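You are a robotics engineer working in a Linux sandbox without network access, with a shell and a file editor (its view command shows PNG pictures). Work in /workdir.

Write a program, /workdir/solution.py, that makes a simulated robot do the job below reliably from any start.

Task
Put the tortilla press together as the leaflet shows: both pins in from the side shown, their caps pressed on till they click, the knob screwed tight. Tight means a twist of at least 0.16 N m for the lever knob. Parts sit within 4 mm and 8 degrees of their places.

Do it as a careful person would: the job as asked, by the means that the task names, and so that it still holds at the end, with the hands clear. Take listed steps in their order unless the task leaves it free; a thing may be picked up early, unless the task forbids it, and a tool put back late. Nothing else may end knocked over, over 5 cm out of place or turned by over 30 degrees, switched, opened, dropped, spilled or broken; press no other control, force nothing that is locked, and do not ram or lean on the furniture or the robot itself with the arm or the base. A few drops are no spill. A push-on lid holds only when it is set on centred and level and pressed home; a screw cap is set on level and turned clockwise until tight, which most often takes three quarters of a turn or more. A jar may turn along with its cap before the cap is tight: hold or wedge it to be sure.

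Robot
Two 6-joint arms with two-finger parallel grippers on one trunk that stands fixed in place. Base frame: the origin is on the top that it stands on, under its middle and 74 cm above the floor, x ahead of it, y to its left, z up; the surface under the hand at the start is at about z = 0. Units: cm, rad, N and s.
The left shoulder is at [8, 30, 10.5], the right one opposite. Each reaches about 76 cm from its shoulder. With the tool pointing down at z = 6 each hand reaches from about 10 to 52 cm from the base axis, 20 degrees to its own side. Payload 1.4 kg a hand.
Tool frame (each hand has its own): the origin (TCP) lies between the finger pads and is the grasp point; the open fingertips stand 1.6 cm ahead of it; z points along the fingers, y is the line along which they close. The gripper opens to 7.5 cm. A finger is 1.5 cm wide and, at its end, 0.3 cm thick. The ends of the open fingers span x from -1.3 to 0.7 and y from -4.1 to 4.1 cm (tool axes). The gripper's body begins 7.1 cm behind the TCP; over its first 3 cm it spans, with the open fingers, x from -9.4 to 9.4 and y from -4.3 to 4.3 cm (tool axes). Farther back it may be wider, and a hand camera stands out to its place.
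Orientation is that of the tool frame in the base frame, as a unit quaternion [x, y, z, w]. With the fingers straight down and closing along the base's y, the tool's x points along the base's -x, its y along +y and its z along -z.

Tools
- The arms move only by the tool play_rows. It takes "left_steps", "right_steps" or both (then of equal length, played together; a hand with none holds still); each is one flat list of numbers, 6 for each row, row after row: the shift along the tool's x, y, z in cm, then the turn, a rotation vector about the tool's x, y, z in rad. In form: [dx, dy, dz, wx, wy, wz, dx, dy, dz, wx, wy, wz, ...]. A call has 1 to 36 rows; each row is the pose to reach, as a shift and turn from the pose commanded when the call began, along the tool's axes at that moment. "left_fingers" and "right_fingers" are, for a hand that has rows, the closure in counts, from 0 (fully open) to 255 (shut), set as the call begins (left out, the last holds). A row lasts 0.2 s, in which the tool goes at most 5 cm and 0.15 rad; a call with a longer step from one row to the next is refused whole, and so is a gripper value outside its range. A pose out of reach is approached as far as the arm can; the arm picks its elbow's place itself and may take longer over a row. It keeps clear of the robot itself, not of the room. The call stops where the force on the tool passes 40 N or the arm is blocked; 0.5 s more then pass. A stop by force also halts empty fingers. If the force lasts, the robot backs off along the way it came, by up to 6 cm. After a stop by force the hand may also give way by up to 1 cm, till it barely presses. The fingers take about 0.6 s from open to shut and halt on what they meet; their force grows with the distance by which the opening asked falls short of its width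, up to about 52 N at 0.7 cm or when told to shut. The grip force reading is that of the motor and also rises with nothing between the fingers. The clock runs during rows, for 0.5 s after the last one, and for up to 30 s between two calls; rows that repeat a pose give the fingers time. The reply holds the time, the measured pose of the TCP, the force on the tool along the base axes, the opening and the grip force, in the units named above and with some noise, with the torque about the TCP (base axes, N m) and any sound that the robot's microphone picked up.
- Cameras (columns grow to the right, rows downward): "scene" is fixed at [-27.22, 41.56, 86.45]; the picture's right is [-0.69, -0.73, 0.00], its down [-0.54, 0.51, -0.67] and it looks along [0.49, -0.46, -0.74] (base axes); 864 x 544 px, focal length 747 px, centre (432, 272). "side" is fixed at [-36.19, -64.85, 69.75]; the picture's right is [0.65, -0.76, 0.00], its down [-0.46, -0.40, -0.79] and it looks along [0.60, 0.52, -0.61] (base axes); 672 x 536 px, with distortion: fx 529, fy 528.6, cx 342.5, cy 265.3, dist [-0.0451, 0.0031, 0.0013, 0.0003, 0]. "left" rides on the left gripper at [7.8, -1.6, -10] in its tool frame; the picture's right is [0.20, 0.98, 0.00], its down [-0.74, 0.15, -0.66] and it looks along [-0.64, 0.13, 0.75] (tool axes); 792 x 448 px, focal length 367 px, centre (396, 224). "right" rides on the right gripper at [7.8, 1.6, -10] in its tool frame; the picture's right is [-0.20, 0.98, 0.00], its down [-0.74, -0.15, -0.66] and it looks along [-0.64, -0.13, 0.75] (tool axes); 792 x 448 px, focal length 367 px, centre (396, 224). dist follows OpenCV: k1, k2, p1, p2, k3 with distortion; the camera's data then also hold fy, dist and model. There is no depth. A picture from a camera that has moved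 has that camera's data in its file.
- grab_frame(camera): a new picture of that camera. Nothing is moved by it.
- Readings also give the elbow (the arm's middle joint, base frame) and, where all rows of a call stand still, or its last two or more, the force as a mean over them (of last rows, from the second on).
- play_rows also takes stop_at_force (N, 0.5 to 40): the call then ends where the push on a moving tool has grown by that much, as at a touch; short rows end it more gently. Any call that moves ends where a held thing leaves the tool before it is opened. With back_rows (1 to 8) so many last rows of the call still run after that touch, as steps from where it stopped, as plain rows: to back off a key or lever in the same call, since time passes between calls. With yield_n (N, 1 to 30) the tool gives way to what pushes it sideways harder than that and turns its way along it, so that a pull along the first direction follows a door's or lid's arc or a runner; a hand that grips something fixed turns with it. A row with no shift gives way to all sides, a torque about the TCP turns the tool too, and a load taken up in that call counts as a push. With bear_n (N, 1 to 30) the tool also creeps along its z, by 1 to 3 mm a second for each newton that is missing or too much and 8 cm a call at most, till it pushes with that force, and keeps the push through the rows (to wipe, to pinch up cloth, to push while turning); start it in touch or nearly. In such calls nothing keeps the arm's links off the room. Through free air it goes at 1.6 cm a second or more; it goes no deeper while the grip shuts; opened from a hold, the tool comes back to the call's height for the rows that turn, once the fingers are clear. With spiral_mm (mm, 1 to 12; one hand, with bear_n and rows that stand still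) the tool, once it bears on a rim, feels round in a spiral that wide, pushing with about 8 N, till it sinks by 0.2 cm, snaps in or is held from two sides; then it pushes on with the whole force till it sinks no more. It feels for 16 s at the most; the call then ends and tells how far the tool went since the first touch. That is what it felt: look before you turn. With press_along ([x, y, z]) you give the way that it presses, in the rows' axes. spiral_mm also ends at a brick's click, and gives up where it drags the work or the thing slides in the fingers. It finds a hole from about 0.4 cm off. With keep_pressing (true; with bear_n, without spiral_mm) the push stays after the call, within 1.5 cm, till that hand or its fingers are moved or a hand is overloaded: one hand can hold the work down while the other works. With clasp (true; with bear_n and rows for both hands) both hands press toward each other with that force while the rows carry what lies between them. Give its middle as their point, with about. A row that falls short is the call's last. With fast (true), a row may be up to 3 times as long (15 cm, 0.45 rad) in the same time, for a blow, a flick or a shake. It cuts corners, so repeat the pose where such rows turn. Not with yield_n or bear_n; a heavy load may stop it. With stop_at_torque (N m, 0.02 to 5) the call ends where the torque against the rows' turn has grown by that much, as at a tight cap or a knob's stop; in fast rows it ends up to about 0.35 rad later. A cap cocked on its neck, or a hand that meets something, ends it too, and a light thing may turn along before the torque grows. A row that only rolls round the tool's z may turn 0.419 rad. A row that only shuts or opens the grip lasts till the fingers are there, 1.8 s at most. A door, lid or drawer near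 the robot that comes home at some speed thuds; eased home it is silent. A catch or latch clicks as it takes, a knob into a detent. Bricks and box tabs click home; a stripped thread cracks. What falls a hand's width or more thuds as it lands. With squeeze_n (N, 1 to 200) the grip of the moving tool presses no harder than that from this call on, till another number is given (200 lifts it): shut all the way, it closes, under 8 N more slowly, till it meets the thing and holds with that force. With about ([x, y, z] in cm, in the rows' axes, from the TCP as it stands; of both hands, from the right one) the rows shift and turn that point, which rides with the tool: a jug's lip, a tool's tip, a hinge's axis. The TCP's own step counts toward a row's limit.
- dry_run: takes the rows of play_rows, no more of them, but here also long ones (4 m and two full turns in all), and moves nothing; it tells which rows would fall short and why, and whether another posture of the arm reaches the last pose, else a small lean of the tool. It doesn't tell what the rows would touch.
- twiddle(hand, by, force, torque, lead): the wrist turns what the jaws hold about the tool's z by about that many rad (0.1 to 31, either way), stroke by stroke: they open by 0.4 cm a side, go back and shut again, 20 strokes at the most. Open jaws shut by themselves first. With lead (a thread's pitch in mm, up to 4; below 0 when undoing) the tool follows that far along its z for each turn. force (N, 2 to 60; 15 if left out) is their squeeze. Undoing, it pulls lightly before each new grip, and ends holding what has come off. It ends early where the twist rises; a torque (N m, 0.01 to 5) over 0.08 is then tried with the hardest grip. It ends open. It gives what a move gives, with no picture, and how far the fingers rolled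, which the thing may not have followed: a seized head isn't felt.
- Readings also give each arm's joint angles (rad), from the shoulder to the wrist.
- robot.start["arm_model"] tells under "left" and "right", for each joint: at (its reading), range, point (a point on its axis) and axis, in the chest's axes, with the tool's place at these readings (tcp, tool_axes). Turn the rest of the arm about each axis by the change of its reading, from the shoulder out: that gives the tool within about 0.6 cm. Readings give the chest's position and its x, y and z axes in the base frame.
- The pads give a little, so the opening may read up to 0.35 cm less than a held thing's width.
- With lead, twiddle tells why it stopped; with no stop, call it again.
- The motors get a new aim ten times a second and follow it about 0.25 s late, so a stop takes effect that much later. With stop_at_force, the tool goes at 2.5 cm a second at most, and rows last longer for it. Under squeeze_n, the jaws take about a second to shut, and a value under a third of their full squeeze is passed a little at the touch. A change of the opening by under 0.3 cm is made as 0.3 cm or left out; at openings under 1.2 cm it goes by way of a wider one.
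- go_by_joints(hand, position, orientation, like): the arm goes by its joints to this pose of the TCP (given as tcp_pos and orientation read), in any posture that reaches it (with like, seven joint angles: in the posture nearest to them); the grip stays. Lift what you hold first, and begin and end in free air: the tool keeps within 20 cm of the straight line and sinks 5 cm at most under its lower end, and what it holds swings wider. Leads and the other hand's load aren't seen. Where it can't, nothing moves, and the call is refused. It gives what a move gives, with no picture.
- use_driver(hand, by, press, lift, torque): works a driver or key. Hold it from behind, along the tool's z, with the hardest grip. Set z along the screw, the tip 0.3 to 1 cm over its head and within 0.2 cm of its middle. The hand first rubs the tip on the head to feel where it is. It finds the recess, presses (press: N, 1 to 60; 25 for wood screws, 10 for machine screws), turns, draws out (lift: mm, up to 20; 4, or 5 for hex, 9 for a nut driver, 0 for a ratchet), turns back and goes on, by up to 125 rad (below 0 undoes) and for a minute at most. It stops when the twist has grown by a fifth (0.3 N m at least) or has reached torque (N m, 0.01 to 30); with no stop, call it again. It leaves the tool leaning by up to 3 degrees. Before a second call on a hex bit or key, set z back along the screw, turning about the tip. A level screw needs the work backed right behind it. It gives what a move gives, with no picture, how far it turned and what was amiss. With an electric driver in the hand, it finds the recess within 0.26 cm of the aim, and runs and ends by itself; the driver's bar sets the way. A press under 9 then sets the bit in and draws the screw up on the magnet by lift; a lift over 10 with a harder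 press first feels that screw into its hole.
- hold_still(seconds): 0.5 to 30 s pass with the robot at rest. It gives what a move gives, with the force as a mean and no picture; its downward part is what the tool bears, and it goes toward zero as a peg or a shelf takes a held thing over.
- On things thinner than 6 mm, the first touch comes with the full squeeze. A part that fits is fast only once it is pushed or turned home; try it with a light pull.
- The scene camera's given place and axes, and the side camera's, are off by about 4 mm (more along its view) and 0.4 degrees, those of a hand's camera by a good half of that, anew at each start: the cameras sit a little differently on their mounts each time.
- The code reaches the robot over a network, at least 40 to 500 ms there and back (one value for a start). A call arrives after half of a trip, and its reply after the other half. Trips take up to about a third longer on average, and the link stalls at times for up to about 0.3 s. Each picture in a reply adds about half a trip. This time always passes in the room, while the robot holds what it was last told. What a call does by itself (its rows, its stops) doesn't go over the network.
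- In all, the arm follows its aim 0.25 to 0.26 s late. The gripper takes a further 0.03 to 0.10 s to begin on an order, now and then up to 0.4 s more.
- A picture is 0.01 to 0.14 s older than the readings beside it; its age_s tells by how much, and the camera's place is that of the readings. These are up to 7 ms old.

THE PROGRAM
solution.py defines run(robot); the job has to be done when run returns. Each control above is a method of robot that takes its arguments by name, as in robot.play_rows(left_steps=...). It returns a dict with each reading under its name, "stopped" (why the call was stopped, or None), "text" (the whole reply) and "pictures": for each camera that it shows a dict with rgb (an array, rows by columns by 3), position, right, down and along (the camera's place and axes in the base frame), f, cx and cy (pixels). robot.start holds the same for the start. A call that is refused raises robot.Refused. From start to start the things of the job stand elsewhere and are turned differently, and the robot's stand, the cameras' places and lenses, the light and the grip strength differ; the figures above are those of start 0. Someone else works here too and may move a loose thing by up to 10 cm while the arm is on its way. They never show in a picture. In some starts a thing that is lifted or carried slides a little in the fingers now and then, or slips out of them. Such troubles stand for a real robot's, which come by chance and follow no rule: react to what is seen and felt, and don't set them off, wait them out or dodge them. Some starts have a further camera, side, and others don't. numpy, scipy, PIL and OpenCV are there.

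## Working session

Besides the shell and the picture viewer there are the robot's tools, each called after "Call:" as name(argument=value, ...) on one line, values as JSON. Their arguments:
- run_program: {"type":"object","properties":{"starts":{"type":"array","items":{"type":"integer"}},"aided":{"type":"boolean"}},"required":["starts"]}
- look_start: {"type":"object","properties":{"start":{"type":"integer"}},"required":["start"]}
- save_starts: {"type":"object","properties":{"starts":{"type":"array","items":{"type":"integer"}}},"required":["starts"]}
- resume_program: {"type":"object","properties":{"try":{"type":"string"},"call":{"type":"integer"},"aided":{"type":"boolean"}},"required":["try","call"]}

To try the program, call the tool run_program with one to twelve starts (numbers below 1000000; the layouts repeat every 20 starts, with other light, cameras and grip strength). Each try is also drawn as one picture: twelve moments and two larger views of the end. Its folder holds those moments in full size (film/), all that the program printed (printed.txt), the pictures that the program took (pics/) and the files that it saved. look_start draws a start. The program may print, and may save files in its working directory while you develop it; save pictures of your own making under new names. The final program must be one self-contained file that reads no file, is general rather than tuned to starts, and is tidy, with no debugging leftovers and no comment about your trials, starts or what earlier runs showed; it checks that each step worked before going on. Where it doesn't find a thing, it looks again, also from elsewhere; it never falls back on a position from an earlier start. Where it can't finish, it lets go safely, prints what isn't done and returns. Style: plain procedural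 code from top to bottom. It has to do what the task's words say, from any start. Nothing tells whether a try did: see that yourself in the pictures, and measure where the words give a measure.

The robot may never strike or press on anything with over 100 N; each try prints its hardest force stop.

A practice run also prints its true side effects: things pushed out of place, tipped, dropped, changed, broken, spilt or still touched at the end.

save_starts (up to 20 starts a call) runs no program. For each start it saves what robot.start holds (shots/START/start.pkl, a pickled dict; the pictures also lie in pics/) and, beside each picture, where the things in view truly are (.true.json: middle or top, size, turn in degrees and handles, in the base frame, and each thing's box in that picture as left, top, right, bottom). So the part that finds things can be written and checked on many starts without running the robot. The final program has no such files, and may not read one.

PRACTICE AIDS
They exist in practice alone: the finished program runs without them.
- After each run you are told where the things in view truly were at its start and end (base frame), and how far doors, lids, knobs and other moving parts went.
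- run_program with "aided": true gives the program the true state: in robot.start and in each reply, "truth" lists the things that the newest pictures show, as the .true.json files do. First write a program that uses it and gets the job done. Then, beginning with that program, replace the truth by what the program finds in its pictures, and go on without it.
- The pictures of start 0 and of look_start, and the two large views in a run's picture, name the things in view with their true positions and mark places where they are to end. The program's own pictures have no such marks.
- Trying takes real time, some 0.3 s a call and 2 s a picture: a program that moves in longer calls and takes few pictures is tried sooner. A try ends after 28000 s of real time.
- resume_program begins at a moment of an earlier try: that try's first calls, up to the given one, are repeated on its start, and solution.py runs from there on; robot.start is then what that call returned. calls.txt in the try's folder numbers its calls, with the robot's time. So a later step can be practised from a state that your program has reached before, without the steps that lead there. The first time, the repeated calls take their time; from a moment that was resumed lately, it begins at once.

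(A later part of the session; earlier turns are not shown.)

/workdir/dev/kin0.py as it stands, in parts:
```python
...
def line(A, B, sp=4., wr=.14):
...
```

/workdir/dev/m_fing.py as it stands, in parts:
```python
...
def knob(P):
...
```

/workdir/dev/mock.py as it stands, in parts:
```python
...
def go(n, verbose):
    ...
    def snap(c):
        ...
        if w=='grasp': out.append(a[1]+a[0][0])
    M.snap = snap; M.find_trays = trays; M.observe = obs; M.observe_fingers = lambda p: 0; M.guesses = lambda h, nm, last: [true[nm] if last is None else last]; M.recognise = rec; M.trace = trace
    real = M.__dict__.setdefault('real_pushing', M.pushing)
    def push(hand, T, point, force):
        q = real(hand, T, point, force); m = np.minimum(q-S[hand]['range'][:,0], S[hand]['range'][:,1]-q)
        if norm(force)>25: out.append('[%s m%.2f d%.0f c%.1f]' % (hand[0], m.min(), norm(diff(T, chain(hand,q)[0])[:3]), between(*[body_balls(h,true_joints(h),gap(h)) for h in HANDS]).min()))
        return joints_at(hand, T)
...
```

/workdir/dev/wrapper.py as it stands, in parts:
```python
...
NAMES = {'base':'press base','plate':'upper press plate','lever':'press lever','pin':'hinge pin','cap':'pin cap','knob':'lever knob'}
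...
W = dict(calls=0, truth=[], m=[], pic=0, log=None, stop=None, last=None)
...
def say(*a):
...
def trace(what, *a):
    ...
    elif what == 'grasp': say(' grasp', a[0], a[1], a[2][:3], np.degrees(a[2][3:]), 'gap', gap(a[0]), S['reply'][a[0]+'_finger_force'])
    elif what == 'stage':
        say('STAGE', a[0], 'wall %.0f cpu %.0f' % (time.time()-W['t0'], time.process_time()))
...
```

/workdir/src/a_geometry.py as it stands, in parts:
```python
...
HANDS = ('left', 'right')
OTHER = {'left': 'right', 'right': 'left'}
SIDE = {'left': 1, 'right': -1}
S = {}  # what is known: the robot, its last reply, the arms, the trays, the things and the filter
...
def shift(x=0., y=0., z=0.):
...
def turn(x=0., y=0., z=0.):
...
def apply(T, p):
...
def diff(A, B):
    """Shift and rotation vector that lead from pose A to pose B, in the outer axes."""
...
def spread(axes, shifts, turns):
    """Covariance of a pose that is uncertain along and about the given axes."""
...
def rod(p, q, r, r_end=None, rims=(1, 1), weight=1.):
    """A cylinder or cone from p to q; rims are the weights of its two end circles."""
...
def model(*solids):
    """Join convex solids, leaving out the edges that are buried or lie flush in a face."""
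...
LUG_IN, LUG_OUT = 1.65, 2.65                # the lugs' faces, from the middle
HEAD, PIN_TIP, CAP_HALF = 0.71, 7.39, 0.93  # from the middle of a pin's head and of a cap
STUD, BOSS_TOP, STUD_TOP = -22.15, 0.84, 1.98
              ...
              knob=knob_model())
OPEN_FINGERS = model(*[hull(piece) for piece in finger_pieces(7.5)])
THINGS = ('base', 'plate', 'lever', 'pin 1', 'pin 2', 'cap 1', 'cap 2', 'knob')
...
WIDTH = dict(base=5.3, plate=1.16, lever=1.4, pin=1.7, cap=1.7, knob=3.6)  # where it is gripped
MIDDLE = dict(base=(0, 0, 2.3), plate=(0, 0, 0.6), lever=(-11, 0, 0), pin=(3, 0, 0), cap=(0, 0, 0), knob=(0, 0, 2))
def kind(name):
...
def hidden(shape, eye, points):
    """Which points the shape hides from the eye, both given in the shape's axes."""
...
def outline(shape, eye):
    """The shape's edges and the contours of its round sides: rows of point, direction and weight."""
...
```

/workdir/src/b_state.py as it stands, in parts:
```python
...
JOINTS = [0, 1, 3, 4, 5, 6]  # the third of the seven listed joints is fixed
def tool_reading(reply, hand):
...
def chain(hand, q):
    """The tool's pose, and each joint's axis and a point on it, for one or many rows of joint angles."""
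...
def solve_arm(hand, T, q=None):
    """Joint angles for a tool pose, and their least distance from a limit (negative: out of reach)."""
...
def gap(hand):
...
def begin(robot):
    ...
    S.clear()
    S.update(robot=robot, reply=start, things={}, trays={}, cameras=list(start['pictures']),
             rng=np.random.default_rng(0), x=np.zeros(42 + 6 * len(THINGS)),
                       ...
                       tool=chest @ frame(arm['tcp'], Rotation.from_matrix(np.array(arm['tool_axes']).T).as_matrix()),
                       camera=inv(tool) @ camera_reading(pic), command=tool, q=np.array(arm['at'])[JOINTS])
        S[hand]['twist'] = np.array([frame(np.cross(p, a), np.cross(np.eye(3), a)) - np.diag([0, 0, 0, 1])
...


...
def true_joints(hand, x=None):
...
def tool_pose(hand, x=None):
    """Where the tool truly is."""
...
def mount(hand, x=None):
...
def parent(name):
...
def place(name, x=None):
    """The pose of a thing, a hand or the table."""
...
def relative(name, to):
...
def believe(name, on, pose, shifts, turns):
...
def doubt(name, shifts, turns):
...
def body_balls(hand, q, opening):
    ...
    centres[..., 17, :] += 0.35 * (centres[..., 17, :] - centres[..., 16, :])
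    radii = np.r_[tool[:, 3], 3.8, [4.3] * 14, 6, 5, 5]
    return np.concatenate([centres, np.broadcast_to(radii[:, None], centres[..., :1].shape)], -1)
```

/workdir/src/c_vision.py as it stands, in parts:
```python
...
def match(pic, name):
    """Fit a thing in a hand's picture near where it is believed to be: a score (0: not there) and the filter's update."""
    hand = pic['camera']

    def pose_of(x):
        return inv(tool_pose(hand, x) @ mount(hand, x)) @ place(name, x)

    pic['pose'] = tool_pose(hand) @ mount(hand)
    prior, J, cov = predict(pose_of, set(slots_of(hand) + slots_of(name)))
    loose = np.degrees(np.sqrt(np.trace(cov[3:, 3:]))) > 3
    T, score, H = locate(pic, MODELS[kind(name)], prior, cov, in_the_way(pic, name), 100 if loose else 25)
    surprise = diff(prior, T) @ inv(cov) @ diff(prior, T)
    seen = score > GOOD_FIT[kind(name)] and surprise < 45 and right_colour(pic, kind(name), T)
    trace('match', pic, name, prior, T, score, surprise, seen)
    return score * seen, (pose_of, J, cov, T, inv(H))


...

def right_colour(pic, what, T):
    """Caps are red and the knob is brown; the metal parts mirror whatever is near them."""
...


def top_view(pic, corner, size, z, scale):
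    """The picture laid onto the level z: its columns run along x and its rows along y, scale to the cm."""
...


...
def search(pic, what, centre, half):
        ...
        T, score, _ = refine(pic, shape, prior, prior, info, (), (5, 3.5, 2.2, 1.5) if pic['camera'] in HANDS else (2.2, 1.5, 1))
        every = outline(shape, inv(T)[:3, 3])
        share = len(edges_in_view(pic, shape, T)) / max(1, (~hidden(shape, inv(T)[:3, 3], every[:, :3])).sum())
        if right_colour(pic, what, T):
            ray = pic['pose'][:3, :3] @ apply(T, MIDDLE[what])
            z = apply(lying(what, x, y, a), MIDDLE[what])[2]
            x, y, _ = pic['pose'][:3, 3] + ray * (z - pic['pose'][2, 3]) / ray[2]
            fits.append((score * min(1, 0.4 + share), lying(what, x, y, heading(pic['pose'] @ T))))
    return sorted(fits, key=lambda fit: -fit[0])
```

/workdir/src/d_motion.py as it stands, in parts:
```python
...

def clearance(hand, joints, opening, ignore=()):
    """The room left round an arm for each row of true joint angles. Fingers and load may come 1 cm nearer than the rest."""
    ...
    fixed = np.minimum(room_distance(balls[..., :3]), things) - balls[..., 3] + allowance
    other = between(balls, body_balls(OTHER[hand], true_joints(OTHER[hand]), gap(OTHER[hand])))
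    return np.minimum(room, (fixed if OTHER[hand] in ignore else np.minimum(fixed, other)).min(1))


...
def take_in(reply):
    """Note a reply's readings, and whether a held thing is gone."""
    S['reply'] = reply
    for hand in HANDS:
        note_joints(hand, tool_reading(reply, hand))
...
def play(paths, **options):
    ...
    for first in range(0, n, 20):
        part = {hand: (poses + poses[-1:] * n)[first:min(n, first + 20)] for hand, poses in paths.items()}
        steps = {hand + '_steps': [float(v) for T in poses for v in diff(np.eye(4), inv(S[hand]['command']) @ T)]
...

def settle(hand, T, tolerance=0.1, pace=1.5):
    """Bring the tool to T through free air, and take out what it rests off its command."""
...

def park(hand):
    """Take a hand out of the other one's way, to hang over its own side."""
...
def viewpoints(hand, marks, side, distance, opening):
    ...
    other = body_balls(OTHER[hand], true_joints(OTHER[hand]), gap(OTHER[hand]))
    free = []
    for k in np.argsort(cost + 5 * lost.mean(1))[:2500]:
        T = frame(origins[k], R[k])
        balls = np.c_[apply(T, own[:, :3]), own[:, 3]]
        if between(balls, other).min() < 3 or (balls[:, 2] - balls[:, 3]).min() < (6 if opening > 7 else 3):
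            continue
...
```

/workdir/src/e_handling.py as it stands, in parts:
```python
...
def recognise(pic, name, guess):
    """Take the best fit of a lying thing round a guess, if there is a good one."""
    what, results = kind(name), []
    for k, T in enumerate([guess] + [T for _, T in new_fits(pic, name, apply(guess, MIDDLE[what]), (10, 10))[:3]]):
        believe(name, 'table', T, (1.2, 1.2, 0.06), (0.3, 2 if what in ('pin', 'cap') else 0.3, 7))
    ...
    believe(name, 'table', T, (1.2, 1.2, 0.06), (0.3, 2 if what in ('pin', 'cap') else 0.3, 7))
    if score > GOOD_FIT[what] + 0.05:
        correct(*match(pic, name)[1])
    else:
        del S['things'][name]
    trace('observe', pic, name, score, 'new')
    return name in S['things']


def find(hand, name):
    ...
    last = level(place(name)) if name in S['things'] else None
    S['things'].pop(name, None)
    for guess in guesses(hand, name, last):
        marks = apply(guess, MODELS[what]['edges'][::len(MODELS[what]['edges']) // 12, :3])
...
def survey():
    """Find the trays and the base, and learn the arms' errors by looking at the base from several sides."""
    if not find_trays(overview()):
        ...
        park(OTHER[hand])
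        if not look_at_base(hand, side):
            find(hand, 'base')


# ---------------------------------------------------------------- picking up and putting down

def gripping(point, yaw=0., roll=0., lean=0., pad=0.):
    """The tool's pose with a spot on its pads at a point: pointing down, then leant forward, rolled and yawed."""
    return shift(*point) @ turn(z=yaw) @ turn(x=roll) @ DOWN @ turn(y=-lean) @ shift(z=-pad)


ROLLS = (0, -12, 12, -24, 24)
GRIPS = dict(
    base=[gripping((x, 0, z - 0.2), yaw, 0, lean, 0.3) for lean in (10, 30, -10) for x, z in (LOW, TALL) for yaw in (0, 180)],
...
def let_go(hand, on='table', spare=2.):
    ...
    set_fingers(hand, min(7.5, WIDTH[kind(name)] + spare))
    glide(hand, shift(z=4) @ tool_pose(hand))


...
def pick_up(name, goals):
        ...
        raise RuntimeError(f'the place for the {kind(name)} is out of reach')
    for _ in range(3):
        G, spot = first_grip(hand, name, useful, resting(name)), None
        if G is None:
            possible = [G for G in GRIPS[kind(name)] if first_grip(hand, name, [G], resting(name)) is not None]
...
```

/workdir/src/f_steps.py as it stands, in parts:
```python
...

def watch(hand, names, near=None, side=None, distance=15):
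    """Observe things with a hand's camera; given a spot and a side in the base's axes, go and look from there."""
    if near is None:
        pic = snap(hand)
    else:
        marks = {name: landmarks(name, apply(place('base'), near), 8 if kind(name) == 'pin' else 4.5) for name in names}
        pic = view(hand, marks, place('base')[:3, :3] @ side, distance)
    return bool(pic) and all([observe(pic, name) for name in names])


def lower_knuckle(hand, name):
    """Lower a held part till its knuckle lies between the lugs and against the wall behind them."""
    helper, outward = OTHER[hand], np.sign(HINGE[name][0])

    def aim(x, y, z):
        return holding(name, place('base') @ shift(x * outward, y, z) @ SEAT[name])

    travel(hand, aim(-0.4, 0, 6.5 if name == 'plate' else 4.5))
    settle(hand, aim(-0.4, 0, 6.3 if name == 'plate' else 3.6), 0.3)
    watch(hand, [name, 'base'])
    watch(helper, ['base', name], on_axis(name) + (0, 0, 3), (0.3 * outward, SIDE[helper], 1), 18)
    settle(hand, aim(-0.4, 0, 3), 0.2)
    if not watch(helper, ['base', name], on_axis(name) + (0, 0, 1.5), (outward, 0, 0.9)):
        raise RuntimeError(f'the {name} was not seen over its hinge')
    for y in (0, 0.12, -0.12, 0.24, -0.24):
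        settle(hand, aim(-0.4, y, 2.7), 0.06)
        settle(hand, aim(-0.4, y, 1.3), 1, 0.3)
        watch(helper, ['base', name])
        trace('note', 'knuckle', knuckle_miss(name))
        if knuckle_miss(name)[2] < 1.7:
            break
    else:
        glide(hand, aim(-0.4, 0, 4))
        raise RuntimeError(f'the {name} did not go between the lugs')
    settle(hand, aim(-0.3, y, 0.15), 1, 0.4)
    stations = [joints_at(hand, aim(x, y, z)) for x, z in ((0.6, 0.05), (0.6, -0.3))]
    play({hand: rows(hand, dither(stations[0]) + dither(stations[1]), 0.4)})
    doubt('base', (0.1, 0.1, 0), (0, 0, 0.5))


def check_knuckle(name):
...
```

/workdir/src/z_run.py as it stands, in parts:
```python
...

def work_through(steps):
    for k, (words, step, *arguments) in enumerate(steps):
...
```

```bash
cd /workdir; cp -r src tmp/src_v1; python3 - <<'E'
import re
def sub(f, a, b, n=1):
    s = open(f).read(); assert s.count(a) >= 1, (f, a); assert n == 0 or s.count(a) == n, (f, a, s.count(a)); open(f,'w').write(s.replace(a, b))
A,B,C,D,E,F = ['src/'+x for x in ('a_geometry.py','b_state.py','c_vision.py','d_motion.py','e_handling.py','f_steps.py')]
sub(A, "OPEN_FINGERS =", "PIN_HEAD = model(rod((-HEAD, 0, 0), (HEAD, 0, 0), 0.85))\nOPEN_FINGERS =")
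sub(B, "command=tool, q=np.array(arm['at'])[JOINTS])", "command=tool, q=np.array(arm['at'])[JOINTS], ahead=[])")
sub(B, "radii = np.r_[tool[:, 3], 3.8,", "radii = np.r_[tool[:, 3], 4.6,")
sub(B, "things={}, trays={},", "things={}, trays={}, clicked=False,")
# vision
sub(C, '''    seen = score > GOOD_FIT[kind(name)] and surprise < 45 and right_colour(pic, kind(name), T)
''', '''    if parent(name) == 'table':
        score = min(score, likeness(pic, kind(name), T))
    seen = score > GOOD_FIT[kind(name)] and surprise < 45
''')
s = open(C).read(); a = s.index('def right_colour'); b = s.index('def top_view')
s = s[:a] + '''def share_in_view(pic, shape, T):
    eye = inv(T)[:3, 3]
    return len(edges_in_view(pic, shape, T)) / max(1, (~hidden(shape, eye, outline(shape, eye)[:, :3])).sum())


def likeness(pic, what, T):
    """A bound on a fit's score: a cap must be red, the knob brown, and a pin must be grey and have a head."""
    cloud = np.array(list(itertools.product((-0.5, 0, 0.5), repeat=3))) * dict(knob=2, pin=(5, 0.2, 0.2)).get(what, 1)
    colours = colours_at(pic, T, cloud + MIDDLE[what])
    warmth = colours[:, 1]
    right = dict(cap=is_red(colours), knob=(warmth > 0.4) & ~is_red(colours), pin=np.abs(warmth - 0.25) < 0.5).get(what)
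    if right is not None and right.sum() <= 0.55 * len(right):
        return 0.
    if what == 'pin':
        return refine(pic, PIN_HEAD, T, T, 1e9 * np.eye(6), (), (1.5,))[1] * min(1, 0.3 + share_in_view(pic, PIN_HEAD, T)) + 0.05
    return 1.


''' + s[b:]; open(C,'w').write(s)
sub(C, '''        every = outline(shape, inv(T)[:3, 3])
        share = len(edges_in_view(pic, shape, T)) / max(1, (~hidden(shape, inv(T)[:3, 3], every[:, :3])).sum())
        if right_colour(pic, what, T):
''', '''        score = min(score * min(1, 0.4 + share_in_view(pic, shape, T)), likeness(pic, what, T))
        if score > 0.2:
''')
sub(C, "fits.append((score * min(1, 0.4 + share), lying", "fits.append((score, lying")
sub(C, '''    hand = pic['camera']

    def pose_of(x):
        return inv(tool_pose(hand, x) @ mount(hand, x)) @ place(name, x)

    pic['pose'] = tool_pose(hand) @ mount(hand)
    prior, J, cov = predict(pose_of, set(slots_of(hand) + slots_of(name)))
''', '''    hand = pic['camera'] if pic['camera'] in HANDS else None

    def pose_of(x):
        return inv(tool_pose(hand, x) @ mount(hand, x) if hand else pic['pose']) @ place(name, x)

    prior, J, cov = predict(pose_of, set(slots_of(hand or 'table') + slots_of(name)))
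    if hand:
        pic['pose'] = tool_pose(hand) @ mount(hand)
    else:
        cov = cov + spread(np.eye(3), 0.7, 0.4)
''')
sub(C, "Fit a thing in a hand's picture near", "Fit a thing in a picture near")
# motion
sub(D, '''def clearance(hand''', '''def claimed(hand):
    """The balls round an arm where it is and where it is about to go."""
    return body_balls(hand, [true_joints(hand)] + S[hand]['ahead'], gap(hand)).reshape(-1, 4)


def clearance(hand''')
sub(D, "other = between(balls, body_balls(OTHER[hand], true_joints(OTHER[hand]), gap(OTHER[hand])))\n    return np.minimum(room, (fixed if OTHER[hand] in ignore else np.minimum(fixed, other)).min(1))",
 "if OTHER[hand] not in ignore:\n        fixed = np.minimum(fixed, between(balls, claimed(OTHER[hand])))\n    return np.minimum(room, fixed.min(1))")
sub(D, '''    """Note a reply's readings, and whether a held thing is gone."""
    S['reply'] = reply
''', '''    """Note a reply's readings, and whether a click was heard."""
    S['reply'] = reply
    S['clicked'] |= any(line.startswith('heard') and ('snap' in line or 'click' in line) for line in reply['text'].split('\\n'))
''')
sub(D, "part = {hand: (poses + poses[-1:] * n)[first:min(n, first + 20)] for hand, poses in paths.items()}",
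 "part = {hand: [poses[k * len(poses) // n] for k in range(first, min(n, first + 20))] for hand, poses in paths.items()}")
sub(D, '''def settle(hand''', '''def creep(hand, *stations):
    """Go slowly through joint angles that may lie beyond a touch, trembling at each."""
    return play({hand: rows(hand, [q for station in stations for q in dither(station)], 0.4)})


def settle(hand''')
sub(D, '''def park(hand):''', '''def approach(hand, poses, opening=None):
    """Travel to the first pose, where the hand is clear of the work, and keep the room for the others free."""
    withdraw(hand)
    joints = [solve_arm(hand, T)[0] for T in poses]
    if between(body_balls(hand, joints, gap(hand)), claimed(OTHER[hand])).min() < 3 and not held_by(OTHER[hand]):
        park(OTHER[hand])
    travel(hand, poses[0], opening)
    S[hand]['ahead'] = joints


def withdraw(hand):
    """Go straight back to where the last approach ended."""
    joints, S[hand]['ahead'] = S[hand]['ahead'], []
    if joints:
        glide(hand, chain(hand, joints[0])[0], 1)


def park(hand):''')
sub(D, '''    free = []
    for k in np.argsort(cost''', '''    free, taken = [], claimed(OTHER[hand])
    for k in np.argsort(cost''')
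sub(D, "if between(balls, other).min() < 3 or (balls[:, 2] - balls[:, 3]).min() < (6 if opening > 7 else 3):", "if (balls[:, 2] - balls[:, 3]).min() < (6 if opening > 7 else 3) or between(balls, taken).min() < 3:")
# handling
sub(E, '''    what, results = kind(name), []
''', '''    what, results, before = kind(name), [], (dict(S['things']), S['x'].copy(), S['P'].copy())
''')
sub(E, '''    if score > GOOD_FIT[what] + 0.05:
        correct(*match(pic, name)[1])
    else:
        del S['things'][name]
    trace('observe', pic, name, score, 'new')
    return name in S['things']
''', '''    found = score > GOOD_FIT[what] + 0.07
    if found:
        correct(*match(pic, name)[1])
    else:
        S['things'], S['x'], S['P'] = before
    trace('observe', pic, name, score * found, 'new')
    return found
''')
sub(E, '''    S['things'].pop(name, None)
''', '')
sub(E, '''        if not look_at_base(hand, side):
            find(hand, 'base')


# ---''', '''        if not look_at_base(hand, side):
            find(hand, 'base')
    for name in ('plate', 'lever', 'knob'):
        find(USER[name], name)
    pic = snap('scene')
    for name in ('base', 'plate', 'lever'):
        score, update = match(pic, name)
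        trace('observe', pic, name, score, False)
        if score:
            correct(*update)


# ---''')
sub(E, '''"""Find the trays and the base, and learn the arms' errors by looking at the base from several sides."""''', '''"""Find the trays and the large parts, and learn the arms' errors by looking at them from several sides."""''')
sub(E, '''    glide(hand, shift(z=4) @ tool_pose(hand))
''', '''    S[hand]['ahead'] = []
    glide(hand, shift(z=4) @ tool_pose(hand))
''')
s = open(F).read(); a = s.index('def watch(')
s = s[:a] + '''def watch(hand, names, near=None, side=None, distance=15):
    """Observe things with a hand's camera; given a spot and a side in the base's axes, go and look from there."""
    if near is None:
        pic = snap(hand)
    else:
        marks = {name: landmarks(name, apply(place('base'), near), 8 if kind(name) == 'pin' else 4.5) for name in names}
        pic = view(hand, marks, place('base')[:3, :3] @ side, distance)
    return bool(pic) and all([observe(pic, name) for name in names])


def inspect(hand, names, near, sides, views=2):
    """Watch things from one side after the other, till enough views have shown them all."""
    good = 0
    for side in sides:
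        good += watch(hand, names, near, side)
        if good == views:
            break
    if not good:
        raise RuntimeError(f'the {kind(names[-1])} and the base were not seen together')


def lower_knuckle(hand, name):
    """Lower a held part till its knuckle lies between the lugs and against the wall behind them."""
    helper, outward, high = OTHER[hand], np.sign(HINGE[name][0]), 6.5 if name == 'plate' else 4.5

    def aim(x, y, z):
        return holding(name, place('base') @ shift(x * outward, y, z) @ SEAT[name])

    approach(hand, [aim(-0.4, 0, high), aim(0, 0, 0)])
    watch(hand, [name])
    inspect(helper, ['base', name], on_axis(name) + (0, 0, 3), [(0.3 * outward, SIDE[helper], 1), (0, 0, 1)], 1)
    settle(hand, aim(-0.4, 0, 3), 0.2)
    inspect(helper, ['base', name], on_axis(name) + (0, 0, 1.5), [(outward, 0, 0.9), (0, 0.5 * SIDE[helper], 1)], 1)
    drift = 0
    for y in (0, 0, 0.12, -0.12, 0.24, -0.24):
        y -= drift
        settle(hand, aim(-0.4, y, 2.6), 0.08)
        creep(hand, *[joints_at(hand, aim(-0.4, y, z)) for z in (2.3, 1.9, 1.3)])
        drift = np.clip(knuckle_miss(name)[1] - y, -0.15, 0.15)
        trace('note', 'knuckle', y, knuckle_miss(name))
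        watch(hand, [name])
        watch(helper, ['base', name])
        trace('note', 'knuckle', y, knuckle_miss(name))
        if knuckle_miss(name)[2] < 1.6:
            break
    else:
        raise RuntimeError(f'the {name} did not go between the lugs')
    creep(hand, *[joints_at(hand, aim(x, y, z)) for x, z in ((-0.3, 0.15), (0.6, 0.05), (0.6, -0.3))])
    doubt('base', (0.1, 0.1, 0), (0, 0, 0.5))


def knuckle_seated(name):
    helper, outward = OTHER[USER[name]], np.sign(HINGE[name][0])
    inspect(helper, ['base', name], on_axis(name), [(0.2 * outward, 0.5 * SIDE[helper], 1), (-0.5, SIDE[helper], 1)], 1)
    trace('note', 'seated', knuckle_miss(name))
    return (np.abs(knuckle_miss(name) - (0.1 * outward, 0, -0.1)) < (0.27, 0.35, 0.4)).all()


def fit_hinged(name):
    if parent(name) == 'base' and knuckle_seated(name):
        return
    pick_up(name, [[place('base') @ shift(z=z) @ SEAT[name] for z in (0, 4.5)]])
    lower_knuckle(USER[name], name)
    let_go(USER[name], 'base')
    if not knuckle_seated(name):
        raise RuntimeError(f'the {name} is not in line with its hinge')


# ---------------------------------------------------------------- the pins

PIN_HOME = PIN_TIP - HEAD  # how far a pin's tip is past the first lug's face when its head touches that
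FEELING = np.array([(0, 0)] + [(r * np.cos(a), r * np.sin(a)) for r, n in ((1, 6), (2, 10))
                               for a in np.arange(n) * 2 * np.pi / n + np.pi / 2])


def pin_seat(name, depth=PIN_HOME, off=(0, 0)):
    """A pin's pose on the base with its tip so deep in the hinge."""
    return shift(*on_axis(name, depth - LUG_OUT - PIN_TIP) + (off[0], 0, off[1])) @ turn(z=90)


def pin_tip(name):
    """Where a pin's tip is from the mouth of its bore, in the base's axes."""
    return apply(relative(name, 'base'), (PIN_TIP, 0, 0)) - on_axis(name, -LUG_OUT)


def rolled(seats):
    return [[place('base') @ T @ turn(x=roll) for T in seats] for roll in ROLLS]


def best_roll(name, seats):
    """The turn of a held round part about its axis that leaves the arm's joints most room at some seats."""
    room = [min(0.45, *(solve_arm(parent(name), holding(name, T))[1] for T in poses)) for poses in rolled(seats)]
    return turn(x=ROLLS[np.argmax(np.array(room) - np.abs(ROLLS) / 200)])


def fit_pin(name):
    """Line a pin up with its bore, feel for the mouth, and slide the pin as far in as the fingers allow."""
    seats = [pin_seat(name, -2), pin_seat(name, 5.5)]
    if parent(name) == 'base':
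        return
    pick_up(name, rolled(seats))
    roll = best_roll(name, seats)

    def aim(depth, off=(0, 0)):
        return holding(name, place('base') @ pin_seat(name, depth, off) @ roll)

    approach('right', [aim(-2), aim(5.5), aim(5.5, (0, 4))])
    watch('right', [name, 'base'])
    settle('right', aim(-1), 0.2)
    watch('right', ['base', name])
    inward = -np.sign(HINGE[name][0])
    inspect('left', ['base', name], on_axis(name, -LUG_OUT), [(inward, 0.2, 0.7), (0, 0.5, 1), (-inward, 0.5, 1)])
    for off in 0.14 * FEELING:
        settle('right', aim(-0.4, off), 0.08)
        creep('right', *[joints_at('right', aim(depth, off)) for depth in (0.15, 0.9)])
        trace('note', 'feel', np.array(off), pin_tip(name))
        watch('right', [name])
        if pin_tip(name)[1] > 0.5 and watch('left', ['base']) and pin_tip(name)[1] > 0.5:
            break
    else:
        raise RuntimeError('the pin did not find its bore')
    off, wiggles = pin_tip(name)[::2], 0
    while pin_tip(name)[1] < 5:
        depth = pin_tip(name)[1]
        T = aim(min(depth + 1.4, 5.6), off + 0.25 * FEELING[wiggles])
        creep('right', joints_at('right', T))
        seen = watch('left', ['base'])
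        trace('note', 'push', wiggles, pin_tip(name), np.degrees(diff(aim(0), tool_pose('right'))[3:]))
        wiggles = wiggles + 1 if pin_tip(name)[1] < depth + 0.4 else 0
        if wiggles > 8 or not seen:
            raise RuntimeError('the pin stuck in its hinge')
    let_go('right', 'base', 1.4)
    believe(name, 'base', pin_seat(name, pin_tip(name)[1]), (0.3, 0.03, 0.03), 0.3)


BACKING = [shift(-HEAD - 0.15) @ turn(y=-tilt) @ gripping((0, 0, 0), yaw, pad=1.6)
           for tilt in (50, 40) for yaw in (-90, 90, -70, 70, -110, 110)]


def push_pin_home(name):
    """Push on a pin's head with the tips of the shut right fingers, and stay there."""
    def aim(depth):
        return place('base') @ pin_seat(name, depth) @ B

    for B in BACKING:
        if all(can_be_at('right', aim(depth), 0, THINGS, 0.25) for depth in (3, PIN_HOME)):
            break
    else:
        raise RuntimeError("the pin's head is out of reach")
    depth = pin_tip(name)[1]
    approach('right', [shift(z=1.5) @ aim(depth - 2), aim(PIN_HOME)], 0)
    settle('right', aim(depth - 0.6), 0.2)
    creep('right', pushing('right', aim(PIN_HOME), aim(PIN_HOME)[:3, 3], 1.5 * place('base')[:3, 1]))
    short = diff(tool_pose('right'), aim(PIN_HOME))[:3] @ place('base')[:3, 1]
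    trace('note', 'home', diff(aim(PIN_HOME), tool_pose('right')))
    believe(name, 'base', pin_seat(name, PIN_HOME - max(0, short)), (0.2, 0.03, 0.03), 0.3)
    if short > 0.7:
        raise RuntimeError('the pin did not go home')


# ---------------------------------------------------------------- the caps

CAP_HOME = PIN_HOME - 2 * LUG_OUT


def cap_seat(name, depth, off=(0, 0)):
    """A cap's pose on the base with the pin's tip so deep in it."""
    return shift(*on_axis(name, PIN_HOME - LUG_OUT + CAP_HALF - depth) + (off[0], 0, off[1])) @ turn(z=-90)


def cap_depth(name):
    return cap_seat(name, 0)[1, 3] - relative(name, 'base')[1, 3]


def fit_cap(name):
    """Slide a cap onto its pin, and press both together between the hands till the cap clicks."""
    pin, seats = name.replace('cap', 'pin'), [cap_seat(name, -2), cap_seat(name, CAP_HOME)]
    if parent(name) == 'base':
        return
    pick_up(name, rolled(seats))
    roll = best_roll(name, seats)

    def aim(depth, off=(0, 0)):
        return holding(name, place('base') @ cap_seat(name, depth, off) @ roll)

    def press(depth, force):
        push, point = force * place('base')[:3, 1], place(name)[:3, 3]
        return play({'left': rows('left', [pushing('left', aim(depth, off), point, -push)], 1),
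                     'right': rows('right', [pushing('right', backing, point, push)], 1)})

    approach('left', [aim(-2), aim(CAP_HOME)])
    watch('left', [name, 'base'])
    settle('left', aim(-0.6), 0.2)
    watch('left', ['base', name])
    inward = -np.sign(HINGE[name][0])
    inspect('right', ['base', name], on_axis(name, LUG_OUT + 1), [(inward, -0.3, 0.7), (0, -0.5, 1), (-inward, -0.5, 1)])
    push_pin_home(pin)
    backing, S['clicked'] = tool_pose('right'), False
    for off in 0.16 * FEELING:
        settle('left', aim(-0.4, off), 0.08)
        creep('left', *[joints_at('left', aim(depth, off)) for depth in (0.15, 0.8, 1.5)])
        trace('note', 'cap', off, diff(cap_seat(name, 0) @ roll, relative(name, 'base')))
        if cap_depth(name) > 0.75:
            break
        watch('left', [name])
    else:
        raise RuntimeError('the cap did not find its pin')
    for force in range(4, 25, 2):
        went_on = press(min(cap_depth(name), CAP_HOME), force)
        trace('note', 'press', force, diff(cap_seat(name, 0) @ roll, relative(name, 'base'))[:3], diff(backing, tool_pose('right'))[:3],
              S['reply']['left_contact_force'], S['reply']['right_contact_force'])
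        if S['clicked'] or not went_on or norm(diff(backing, tool_pose('right'))[:3]) > 1:
            break
    press(CAP_HOME if S['clicked'] else 0.8, 0)
    doubt('base', (0.15, 0.3, 0), (0, 0, 1))
    withdraw('right')
    if not S['clicked']:
        raise RuntimeError('the cap did not click')
    let_go('left', 'base', 1.4)
    believe(pin, 'base', pin_seat(pin), 0.03, 0.3)
    believe(name, 'base', cap_seat(name, CAP_HOME), 0.03, 0.3)
    inspect('left', ['base'], on_axis(name), [(0, 0.4, 1), (-0.6, 0.4, 1)], 1)


# ---------------------------------------------------------------- the knob

def knob_seat(height, off=(0, 0)):
    return place('lever') @ shift(STUD + off[0], off[1], BOSS_TOP + height)


def knob_miss():
    return relative('knob', 'lever')[:3, 3] - (STUD, 0, BOSS_TOP)


def steady_press():
    """Hold the press by the far cap with the left hand, so that it cannot turn along with the knob."""
    seats = [place('cap 2') @ turn(x=roll) @ G for G in GRIPS['cap'][:4] for roll in ROLLS]
    T = next((T for T in seats if can_be_at('left', T, wide('cap'), THINGS, 0.2)), None)
    if T is None:
        raise RuntimeError('the press cannot be held')
    approach('left', [shift(z=4) @ T, T], wide('cap'))
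    settle('left', T, 0.3)
    set_fingers('left', WIDTH['cap'] + 0.5)
    set_fingers('left', WIDTH['cap'] - 0.35)


def fit_knob():
    yaws = range(-180, 180, 15)
    pick_up('knob', [[knob_seat(z) @ turn(z=a) for z in (0, 3)] for a in yaws])
    postures = [solve_arm('right', holding('knob', knob_seat(2) @ turn(z=a))) for a in yaws]
    yaw = yaws[np.argmin([abs(q[5] + 0.9) + 9 * (margin < 0.15) for q, margin in postures])]

    def aim(height, off=(0, 0), turned=0):
        return holding('knob', knob_seat(height, off) @ turn(z=yaw - turned))

    approach('right', [aim(3.5), aim(0)])
    watch('right', ['knob', 'base', 'lever'])
    settle('right', aim(2), 0.2)
    watch('right', ['knob', 'base', 'lever'])
    inspect('left', ['base', 'lever', 'knob'], apply(SEAT['lever'], (STUD, 0, 2)), [(0, 1, 0.5), (1, 0.6, 0.5), (-0.6, 1, 0.6)])
    trace('note', 'knob', knob_miss())
    S['right']['ahead'] += [solve_arm('right', aim(0, turned=a))[0] for a in (40, 80, 120)]
    steady_press()
    settle('right', aim(1.5), 0.08)
    creep('right', *[joints_at('right', aim(height)) for height in (1.1, 0.8, 0.5)])
    trace('note', 'knob', knob_miss())
    watch('right', ['knob', 'base', 'lever'])
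    trace('stage', 'twiddle')
    for _ in range(8):
        take_in(S['robot'].twiddle(hand='right', by=6.3, torque=0.25, lead=2))
        S['right']['command'] = tool_reading(S['reply'], 'right')
        trace('note', 'knob', knob_miss(), gap('right'), S['right']['q'], S['reply']['right_torque'], S['reply']['right_contact_force'])
        snap('right')
        trace('truth', 'knob')
        if S['reply']['stopped']:
            break
    let_go('right', 'lever')
    set_fingers('left', wide('cap'))
    withdraw('left')
    inspect('left', ['base', 'lever', 'knob'], apply(SEAT['lever'], (STUD, 0, 2)), [(0, 1, 0.5), (1, 0.6, 0.5), (-0.6, 1, 0.6)])
    trace('note', 'knob', knob_miss())


'''
open(F,'w').write(s)
sub('src/z_run.py', '''def work_through(steps):''', '''def regroup():
    """After trouble: stop pushing, draw back from the work and see where the base is."""
    relax(*HANDS)
    for hand in HANDS:
        if S[hand]['ahead'] and not held_by(hand) and gap(hand) > 0.5:
            set_fingers(hand, min(7.5, gap(hand) + 2))
        withdraw(hand)
    if 'knob' in S['things']:
        hand = 'right' if held_by('left') else 'left'
        if not held_by(OTHER[hand]):
            park(OTHER[hand])
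        if not look_at_base(hand, (0, 0.6 * SIDE[hand], 1)):
            find(hand, 'base')


def work_through(steps):''')
sub('src/z_run.py', '''        for _ in range(3):
            try:
''', '''        for attempt in range(4):
            try:
                if attempt:
                    regroup()
''')
sub('dev/wrapper.py', "    elif what == 'stage':", "    elif what == 'truth': say(' truth', [(t['centre'], t['yaw']) for t in W['truth'] if t['name']==NAMES[a[0]]])\n    elif what == 'stage':")
sub('dev/mock.py', "M.snap = snap;", "M.match = lambda p, n: (0, 0); M.snap = snap;")
sub('dev/mock.py', "if norm(force)>25:", "if norm(force)>17: S['clicked'] = True\n        if norm(force)>17:")
E
python3 build.py; cd dev; export OMP_NUM_THREADS=1; python3 mock.py 19 v | cut -c1-200
```

```text
find the base {'pics': 0, 'rows': 0, 'calls': 0}
   snap right eye-base [-16.1 -12.8  22.6] tcp [28.  -7.6 13. ] z [-0.   0.1 -1. ] q [0.7 0.2 1.5 1.3 1.4 0. ]
   snap right eye-base [ 10.7 -13.8  25.7] tcp [47.8 -6.4 15.3] z [ 0.2  0.  -1. ] q [ 0.6  0.7  0.8  1.4  1.7 -1.5]
   snap right eye-base [ -7.  -18.8  23.5] tcp [ 31.2 -11.1  13.4] z [ 0.4  0.1 -0.9] q [ 0.9 -0.1  2.   0.9  1.8 -1.4]
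   snap left eye-base [-15.3  10.   26.3] tcp [27.5  5.9 15.3] z [-0.2 -0.3 -0.9] q [0.6 0.3 1.4 1.4 1.1 0.4]
   snap left eye-base [10.3 15.4 24.1] tcp [46.3  7.4 14. ] z [ 0.3 -0.1 -0.9] q [ 0.6  0.4  1.4  1.   1.6 -1.8]
   snap left eye-base [-6.6 34.6 25.9] tcp [37.2 31.7 15. ] z [ 0.2  0.4 -0.9] q [ 0.3  0.1  1.8  1.2  2.  -1. ]
   snap right eye-base [ -6.4 -20.7  25.3] tcp [ 34.9 -23.1  13.2] z [-0.   0.4 -0.9] q [-0.1  0.2  1.6  1.4  1.2  0.7]
   snap right eye-base [-22.6 -37.6  21. ] tcp [ 19.9 -36.4   9.3] z [-0.3  0.1 -1. ] q [-0.3 -0.   2.1  1.4  1.5 -0.5]
set the base out {'pics': 11, 'rows': 88, 'calls': 9}
   snap left eye-base [-15.4 -12.3  17.1] tcp [29.  -5.9  8.5] z [ 0.1  0.1 -1. ] q [1.  0.6 1.1 1.4 1.7 1.6]
   snap left eye-base [-15.4 -12.3  14.3] tcp [29.  -5.9  5.7] z [ 0.1  0.1 -1. ] q [1.  0.6 1.3 1.3 1.7 1.6]
   snap left eye-base [-11.9  10.8  25.4] tcp [18.4  2.8 15.9] z [-0.  -0.1 -1. ] q [ 1.1  0.2  1.4  1.4  1.5 -0.2]
fit the plate {'pics': 14, 'rows': 175, 'calls': 21}
   snap left eye-base [ 6.3 29.9 18.6] tcp [41.1 31.5  8.5] z [ 0.  0. -1.] q [-0.   0.5  1.4  1.3  1.6 -0. ]
   snap left eye-base [ 6.3 29.9 15.8] tcp [41.1 31.5  5.7] z [ 0.  0. -1.] q [-0.   0.5  1.5  1.2  1.6 -0. ]
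   snap left eye-base [ 6.3 29.9 18.1] tcp [41.1 31.5  8. ] z [ 0.  0. -1.] q [-0.   0.5  1.4  1.3  1.6 -0. ]
   snap left eye-base [-8.1 -1.6 22.1] tcp [26.7  0.  11.9] z [ 0. -0. -1.] q [0.9 0.5 1.3 1.4 1.6 0.9]
   snap right eye-base [-16.4  -7.5  19. ] tcp [13.  -6.9  6.4] z [-0.2  0.5 -0.8] q [ 0.7 -0.3  2.5  0.7  1.   1.4]
   snap right eye-base [-18.   -7.3  16.8] tcp [11.5  0.3  6.7] z [ 0.2 -0.  -1. ] q [ 1.5  0.3  1.7  1.1  1.8 -0.2]
   snap left eye-base [-8.1 -1.6 16.9] tcp [26.7  0.   6.7] z [ 0. -0. -1.] q [0.9 0.5 1.5 1.2 1.6 0.9]
   snap right eye-base [-18.   -7.3  16.8] tcp [11.5  0.3  6.7] z [ 0.2 -0.  -1. ] q [ 1.5  0.3  1.7  1.1  1.8 -0.2]
   snap right eye-base [-18.5  -5.2  13.9] tcp [11.   3.6  5. ] z [ 0.1  0.1 -1. ] q [ 1.5  0.3  1.7  1.   1.7 -0.1]
fit the first pin {'pics': 23, 'rows': 428, 'calls': 45}
   snap right eye-base [  4.4 -35.4  19.2] tcp [ 37.9 -32.7   8.5] z [-0.  -0.1 -1. ] q [ 0.1  0.3  1.6  1.2  1.7 -0.7]
   snap right eye-base [ 11.9 -47.3  16.4] tcp [ 40.2 -38.4   7.2] z [-0.   0.1 -1. ] q [-0.2  0.3  1.7  1.2  1.5 -1.8]
   snap right eye-base [ 11.9 -47.3  13.6] tcp [ 40.2 -38.4   4.4] z [-0.   0.1 -1. ] q [-0.2  0.3  1.7  1.1  1.5 -1.8]
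   snap right eye-base [ 11.9 -47.3  15.9] tcp [ 40.2 -38.4   6.7] z [-0.   0.1 -1. ] q [-0.2  0.3  1.7  1.2  1.5 -1.8]
   snap right eye-base [-11.8 -21.1  13.5] tcp [ 16.8 -12.3   4.3] z [ 0.   0.1 -1. ] q [ 1.1 -0.2  2.3  0.9  1.5 -0.5]
   snap right eye-base [-11.8 -20.1  13.5] tcp [ 16.8 -11.3   4.3] z [-0.   0.1 -1. ] q [ 1.1 -0.1  2.2  0.9  1.5 -0.5]
   snap left eye-base [-9.  15.6 21.2] tcp [14.7 10.4  9.9] z [ 0.4 -0.2 -0.9] q [ 1.7 -0.5  2.4  1.   2.  -1.4]
   snap left eye-base [-24.8  12.9  17.1] tcp [9.4 9.4 7.1] z [ 0.  -0.6 -0.8] q [ 0.9 -0.9  2.8  0.6  1.2  1.3]
   snap right eye-base [-11.8 -18.2  13.5] tcp [16.8 -9.4  4.3] z [-0.   0.1 -1. ] q [ 1.1 -0.   2.2  0.9  1.5 -0.4]
   snap left eye-base [-24.8  12.9  17.1] tcp [9.4 9.4 7.1] z [ 0.  -0.6 -0.8] q [ 0.9 -0.9  2.8  0.6  1.2  1.3]
   snap left eye-base [-24.8  12.9  17.1] tcp [9.4 9.4 7.1] z [ 0.  -0.6 -0.8] q [ 0.9 -0.9  2.8  0.6  1.2  1.3]
   snap left eye-base [-24.8  12.9  17.1] tcp [9.4 9.4 7.1] z [ 0.  -0.6 -0.8] q [ 0.9 -0.9  2.8  0.6  1.2  1.3]
   snap left eye-base [-24.8  12.9  17.1] tcp [9.4 9.4 7.1] z [ 0.  -0.6 -0.8] q [ 0.9 -0.9  2.8  0.6  1.2  1.3]
fit the first cap {'pics': 36, 'rows': 715, 'calls': 70}
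   snap left eye-base [-10.5  25.5  20.2] tcp [22.7 28.5  9.3] z [-0.1 -0.1 -1. ] q [-0.1 -0.2  2.1  1.3  1.5  0.2]
   snap left eye-base [-4.4 40.4 13.1] tcp [24.2 29.1  7.2] z [ 0.  -0.4 -0.9] q [-0.1 -0.3  2.3  1.2  1.1 -1.7]
   snap left eye-base [-4.4 40.4 10.3] tcp [24.2 29.1  4.4] z [ 0.  -0.4 -0.9] q [-0.1 -0.3  2.4  1.1  1.1 -1.7]
   snap left eye-base [-4.4 40.4 12.6] tcp [24.2 29.1  6.7] z [ 0.  -0.4 -0.9] q [-0.1 -0.3  2.3  1.2  1.1 -1.7]
   snap left eye-base [-11.8  18.8  10.2] tcp [16.8  7.5  4.3] z [-0.  -0.4 -0.9] q [ 1.1 -0.2  2.4  0.6  1.4 -0.5]
   snap left eye-base [-11.8  17.4  10.2] tcp [16.8  6.1  4.3] z [-0.  -0.4 -0.9] q [ 1.1 -0.2  2.3  0.6  1.4 -0.4]
   snap right eye-base [ 0.4  0.8 27.7] tcp [29.   3.3 15.2] z [-0.3  0.6 -0.7] q [0.6 0.4 1.6 1.  0.8 1.3]
   snap right eye-base [-13.3  -5.7  21.9] tcp [13.8 -6.9  9.1] z [-0.4  0.4 -0.8] q [ 0.7 -0.1  2.2  1.1  1.   1.3]
   snap left eye-base [-12.3   8.6  18.6] tcp [16.4  0.   9.2] z [ 0.3 -0.1 -1. ] q [ 1.4  0.2  1.8  1.1  1.8 -0.5]
fit the lever {'pics': 45, 'rows': 980, 'calls': 105}
   snap right eye-base [  0.1 -22.1  17.5] tcp [ 34.8 -23.5   7.3] z [ 0.  0. -1.] q [0.2 0.3 1.7 1.1 1.6 0.2]
   snap right eye-base [  0.1 -22.1  14.7] tcp [ 34.8 -23.5   4.5] z [ 0.  0. -1.] q [0.2 0.3 1.8 1.  1.6 0.2]
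   snap right eye-base [  0.1 -22.1  17. ] tcp [ 34.8 -23.5   6.8] z [ 0.  0. -1.] q [0.2 0.3 1.7 1.1 1.6 0.2]
   snap right eye-base [-9.   1.6 22. ] tcp [25.7  0.  11.9] z [ 0.  0. -1.] q [0.9 0.4 1.3 1.4 1.6 0.9]
   snap left eye-base [ 8.7 16.2 16. ] tcp [43.3  7.3 10.7] z [ 0.1 -0.5 -0.8] q [ 0.4  0.5  1.4  0.9  1.1 -0.3]
   snap left eye-base [18.5 -1.5 23.7] tcp [43.1  0.1 11.1] z [-0.3 -0.5 -0.8] q [0.4 0.8 1.  1.4 1.  1.7]
   snap right eye-base [-9.   1.6 18.8] tcp [25.7 -0.   8.7] z [ 0.  0. -1.] q [0.9 0.4 1.4 1.3 1.6 0.9]
   snap left eye-base [18.5 -1.5 23.7] tcp [43.1  0.1 11.1] z [-0.3 -0.5 -0.8] q [0.4 0.8 1.  1.4 1.  1.7]
   snap left eye-base [16.9 -0.3 20.5] tcp [45.1  0.3  7.7] z [-0.  -0.6 -0.8] q [0.4 0.7 1.3 0.9 1.  1.6]
fit the second pin {'pics': 54, 'rows': 1211, 'calls': 129}
   snap right eye-base [  8.1 -36.3  19.1] tcp [ 43.5 -36.3   9.4] z [ 0.1  0.2 -1. ] q [-0.2  0.6  1.2  1.3  1.4 -0.2]
   snap right eye-base [ 18.1 -47.1  16.4] tcp [ 46.3 -38.2   7.2] z [-0.   0.1 -1. ] q [-0.1  0.5  1.3  1.3  1.5 -1.8]
   snap right eye-base [ 18.1 -47.1  13.6] tcp [ 46.3 -38.2   4.4] z [-0.   0.1 -1. ] q [-0.1  0.6  1.4  1.2  1.5 -1.8]
   snap right eye-base [ 18.1 -47.1  15.9] tcp [ 46.3 -38.2   6.7] z [-0.   0.1 -1. ] q [-0.1  0.5  1.3  1.3  1.5 -1.8]
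   snap right eye-base [  6.8 -21.1  16.1] tcp [ 37.3 -12.3   7.5] z [ 0.2  0.1 -1. ] q [ 0.6  0.2  1.8  0.9  1.6 -1. ]
   snap right eye-base [  6.8 -20.1  16.1] tcp [ 37.3 -11.3   7.5] z [ 0.2  0.1 -1. ] q [ 0.7  0.2  1.8  0.9  1.6 -0.9]
   snap left eye-base [-3.1 11.  21. ] tcp [24.3  4.1 10.2] z [ 0.3  0.  -0.9] q [ 1.2  0.2  1.8  1.1  1.9 -1. ]
   snap left eye-base [ 3.3 11.9 21.8] tcp [34.7  9.1 10.1] z [-0.3 -0.4 -0.9] q [0.4 0.6 1.3 1.4 1.1 0.3]
   snap right eye-base [  6.8 -18.2  16.1] tcp [37.3 -9.4  7.5] z [ 0.2  0.1 -1. ] q [ 0.7  0.3  1.7  0.9  1.6 -0.9]
   snap left eye-base [ 3.3 11.9 21.8] tcp [34.7  9.1 10.1] z [-0.3 -0.4 -0.9] q [0.4 0.6 1.3 1.4 1.1 0.3]
   snap left eye-base [ 3.3 11.9 21.8] tcp [34.7  9.1 10.1] z [-0.3 -0.4 -0.9] q [0.4 0.6 1.3 1.4 1.1 0.3]
   snap left eye-base [ 3.3 11.9 21.8] tcp [34.7  9.1 10.1] z [-0.3 -0.4 -0.9] q [0.4 0.6 1.3 1.4 1.1 0.3]
   snap left eye-base [ 3.3 11.9 21.8] tcp [34.7  9.1 10.1] z [-0.3 -0.4 -0.9] q [0.4 0.6 1.3 1.4 1.1 0.3]
fit the second cap {'pics': 67, 'rows': 1459, 'calls': 152}
   snap left eye-base [-9.  22.2 21.2] tcp [23.6 21.7  9.7] z [-0.2 -0.1 -1. ] q [0.3 0.  2.  1.3 1.4 0.1]
   snap left eye-base [-4.4 33.9 13.1] tcp [24.2 22.6  7.2] z [ 0.  -0.4 -0.9] q [ 0.2 -0.3  2.3  1.1  1.1 -1.3]
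   snap left eye-base [-4.4 33.9 10.3] tcp [24.2 22.6  4.4] z [ 0.  -0.4 -0.9] q [ 0.2 -0.3  2.4  0.9  1.1 -1.3]
   snap left eye-base [-4.4 33.9 12.6] tcp [24.2 22.6  6.7] z [ 0.  -0.4 -0.9] q [ 0.2 -0.3  2.3  1.   1.1 -1.3]
   snap left eye-base [ 8.8 18.8 13.3] tcp [37.5  7.5  7.5] z [-0.  -0.4 -0.9] q [ 0.6  0.3  1.6  0.9  1.2 -1. ]
   snap left eye-base [ 8.8 17.4 13.3] tcp [37.5  6.1  7.5] z [-0.  -0.4 -0.9] q [ 0.6  0.3  1.6  0.9  1.2 -0.9]
   snap right eye-base [-9.9  1.  15.1] tcp [27.1 -4.3  9. ] z [ 0.6  0.1 -0.8] q [ 1.  -0.2  2.2  0.6  2.   1.6]
   snap right eye-base [13.6 -5.5 25.7] tcp [44.7 -1.4 14.3] z [-0.1  0.8 -0.6] q [0.3 0.6 1.2 1.  0.7 1.1]
   snap left eye-base [14.1  8.4 20. ] tcp [41.6 -0.9 11.2] z [ 0.2 -0.2 -1. ] q [ 0.8  0.6  1.2  1.1  1.6 -1.2]
fit the knob {'pics': 76, 'rows': 1710, 'calls': 188}
   snap right eye-base [-14.6 -38.8  18.6] tcp [ 19.9 -36.4   8.4] z [ 0. -0. -1.] q [-0.2 -0.3  2.3  1.2  1.6 -0.8]
   snap right eye-base [-14.6 -38.8  15.8] tcp [ 19.9 -36.4   5.7] z [ 0. -0. -1.] q [-0.2 -0.3  2.4  1.1  1.6 -0.8]
   snap right eye-base [-14.6 -38.8  18.1] tcp [ 19.9 -36.4   8. ] z [ 0. -0. -1.] q [-0.2 -0.3  2.3  1.2  1.6 -0.8]
   snap right eye-base [-7.6 -6.6 24. ] tcp [15.2  0.  13.7] z [ 0.  0. -1.] q [ 1.4  0.2  1.5  1.4  1.6 -1. ]
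   snap right eye-base [-7.6 -6.6 22.5] tcp [15.3 -0.  12.2] z [ 0.  0. -1.] q [ 1.4  0.2  1.6  1.3  1.6 -1. ]
   snap left eye-base [-12.4  18.6  16.4] tcp [19.6 12.3  6.4] z [-0.3 -0.4 -0.9] q [ 0.5 -0.   2.2  1.   1.   0.1]
   snap left eye-base [ 6.5 16.8 10.7] tcp [30.2  4.8  7.7] z [-0.2 -0.6 -0.8] q [ 0.6  0.2  1.9  0.9  0.9 -1.3]
   snap right eye-base [-7.5 -6.6 21. ] tcp [15.3  0.  10.7] z [ 0.  0. -1.] q [ 1.4  0.2  1.6  1.3  1.6 -1. ]
twiddle {'pics': 84, 'rows': 1904, 'calls': 208}
   snap right eye-base [-7.5 -6.6 21. ] tcp [15.3  0.  10.7] z [ 0.  0. -1.] q [ 1.4  0.2  1.6  1.3  1.6 -1. ]
   snap right eye-base [-7.5 -6.6 21. ] tcp [15.3  0.  10.7] z [ 0.  0. -1.] q [ 1.4  0.2  1.6  1.3  1.6 -1. ]
   snap right eye-base [-7.5 -6.6 21. ] tcp [15.3  0.  10.7] z [ 0.  0. -1.] q [ 1.4  0.2  1.6  1.3  1.6 -1. ]
   snap right eye-base [-7.5 -6.6 21. ] tcp [15.3  0.  10.7] z [ 0.  0. -1.] q [ 1.4  0.2  1.6  1.3  1.6 -1. ]
   snap right eye-base [-7.5 -6.6 21. ] tcp [15.3  0.  10.7] z [ 0.  0. -1.] q [ 1.4  0.2  1.6  1.3  1.6 -1. ]
   snap right eye-base [-7.5 -6.6 21. ] tcp [15.3  0.  10.7] z [ 0.  0. -1.] q [ 1.4  0.2  1.6  1.3  1.6 -1. ]
   snap right eye-base [-7.5 -6.6 21. ] tcp [15.3  0.  10.7] z [ 0.  0. -1.] q [ 1.4  0.2  1.6  1.3  1.6 -1. ]
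   snap right eye-base [-7.5 -6.6 21. ] tcp [15.3  0.  10.7] z [ 0.  0. -1.] q [ 1.4  0.2  1.6  1.3  1.6 -1. ]
   snap left eye-base [-7.4 22.  12. ] tcp [21.2 11.   5.4] z [-0.5 -0.6 -0.7] q [ 0.4  0.2  2.1  1.1  0.7 -0.5]
   snap left eye-base [-2.8 19.4 11.2] tcp [26.9  6.9  9.8] z [ 0.1 -0.7 -0.7] q [ 0.7 -0.3  2.3  0.5  1.1 -0.7]
19 {'pics': 94, 'rows': 1949, 'calls': 215} cpu 36 base [27.  0.] basel platel pin 1r cap 1l [l m0.83 d13 c6.1] [r m0.37 d6 c6.1] leverr pin 2r cap 2l [l m0.87 d10 c6.1] [r m0.56 d5 c6.1] knobr
```

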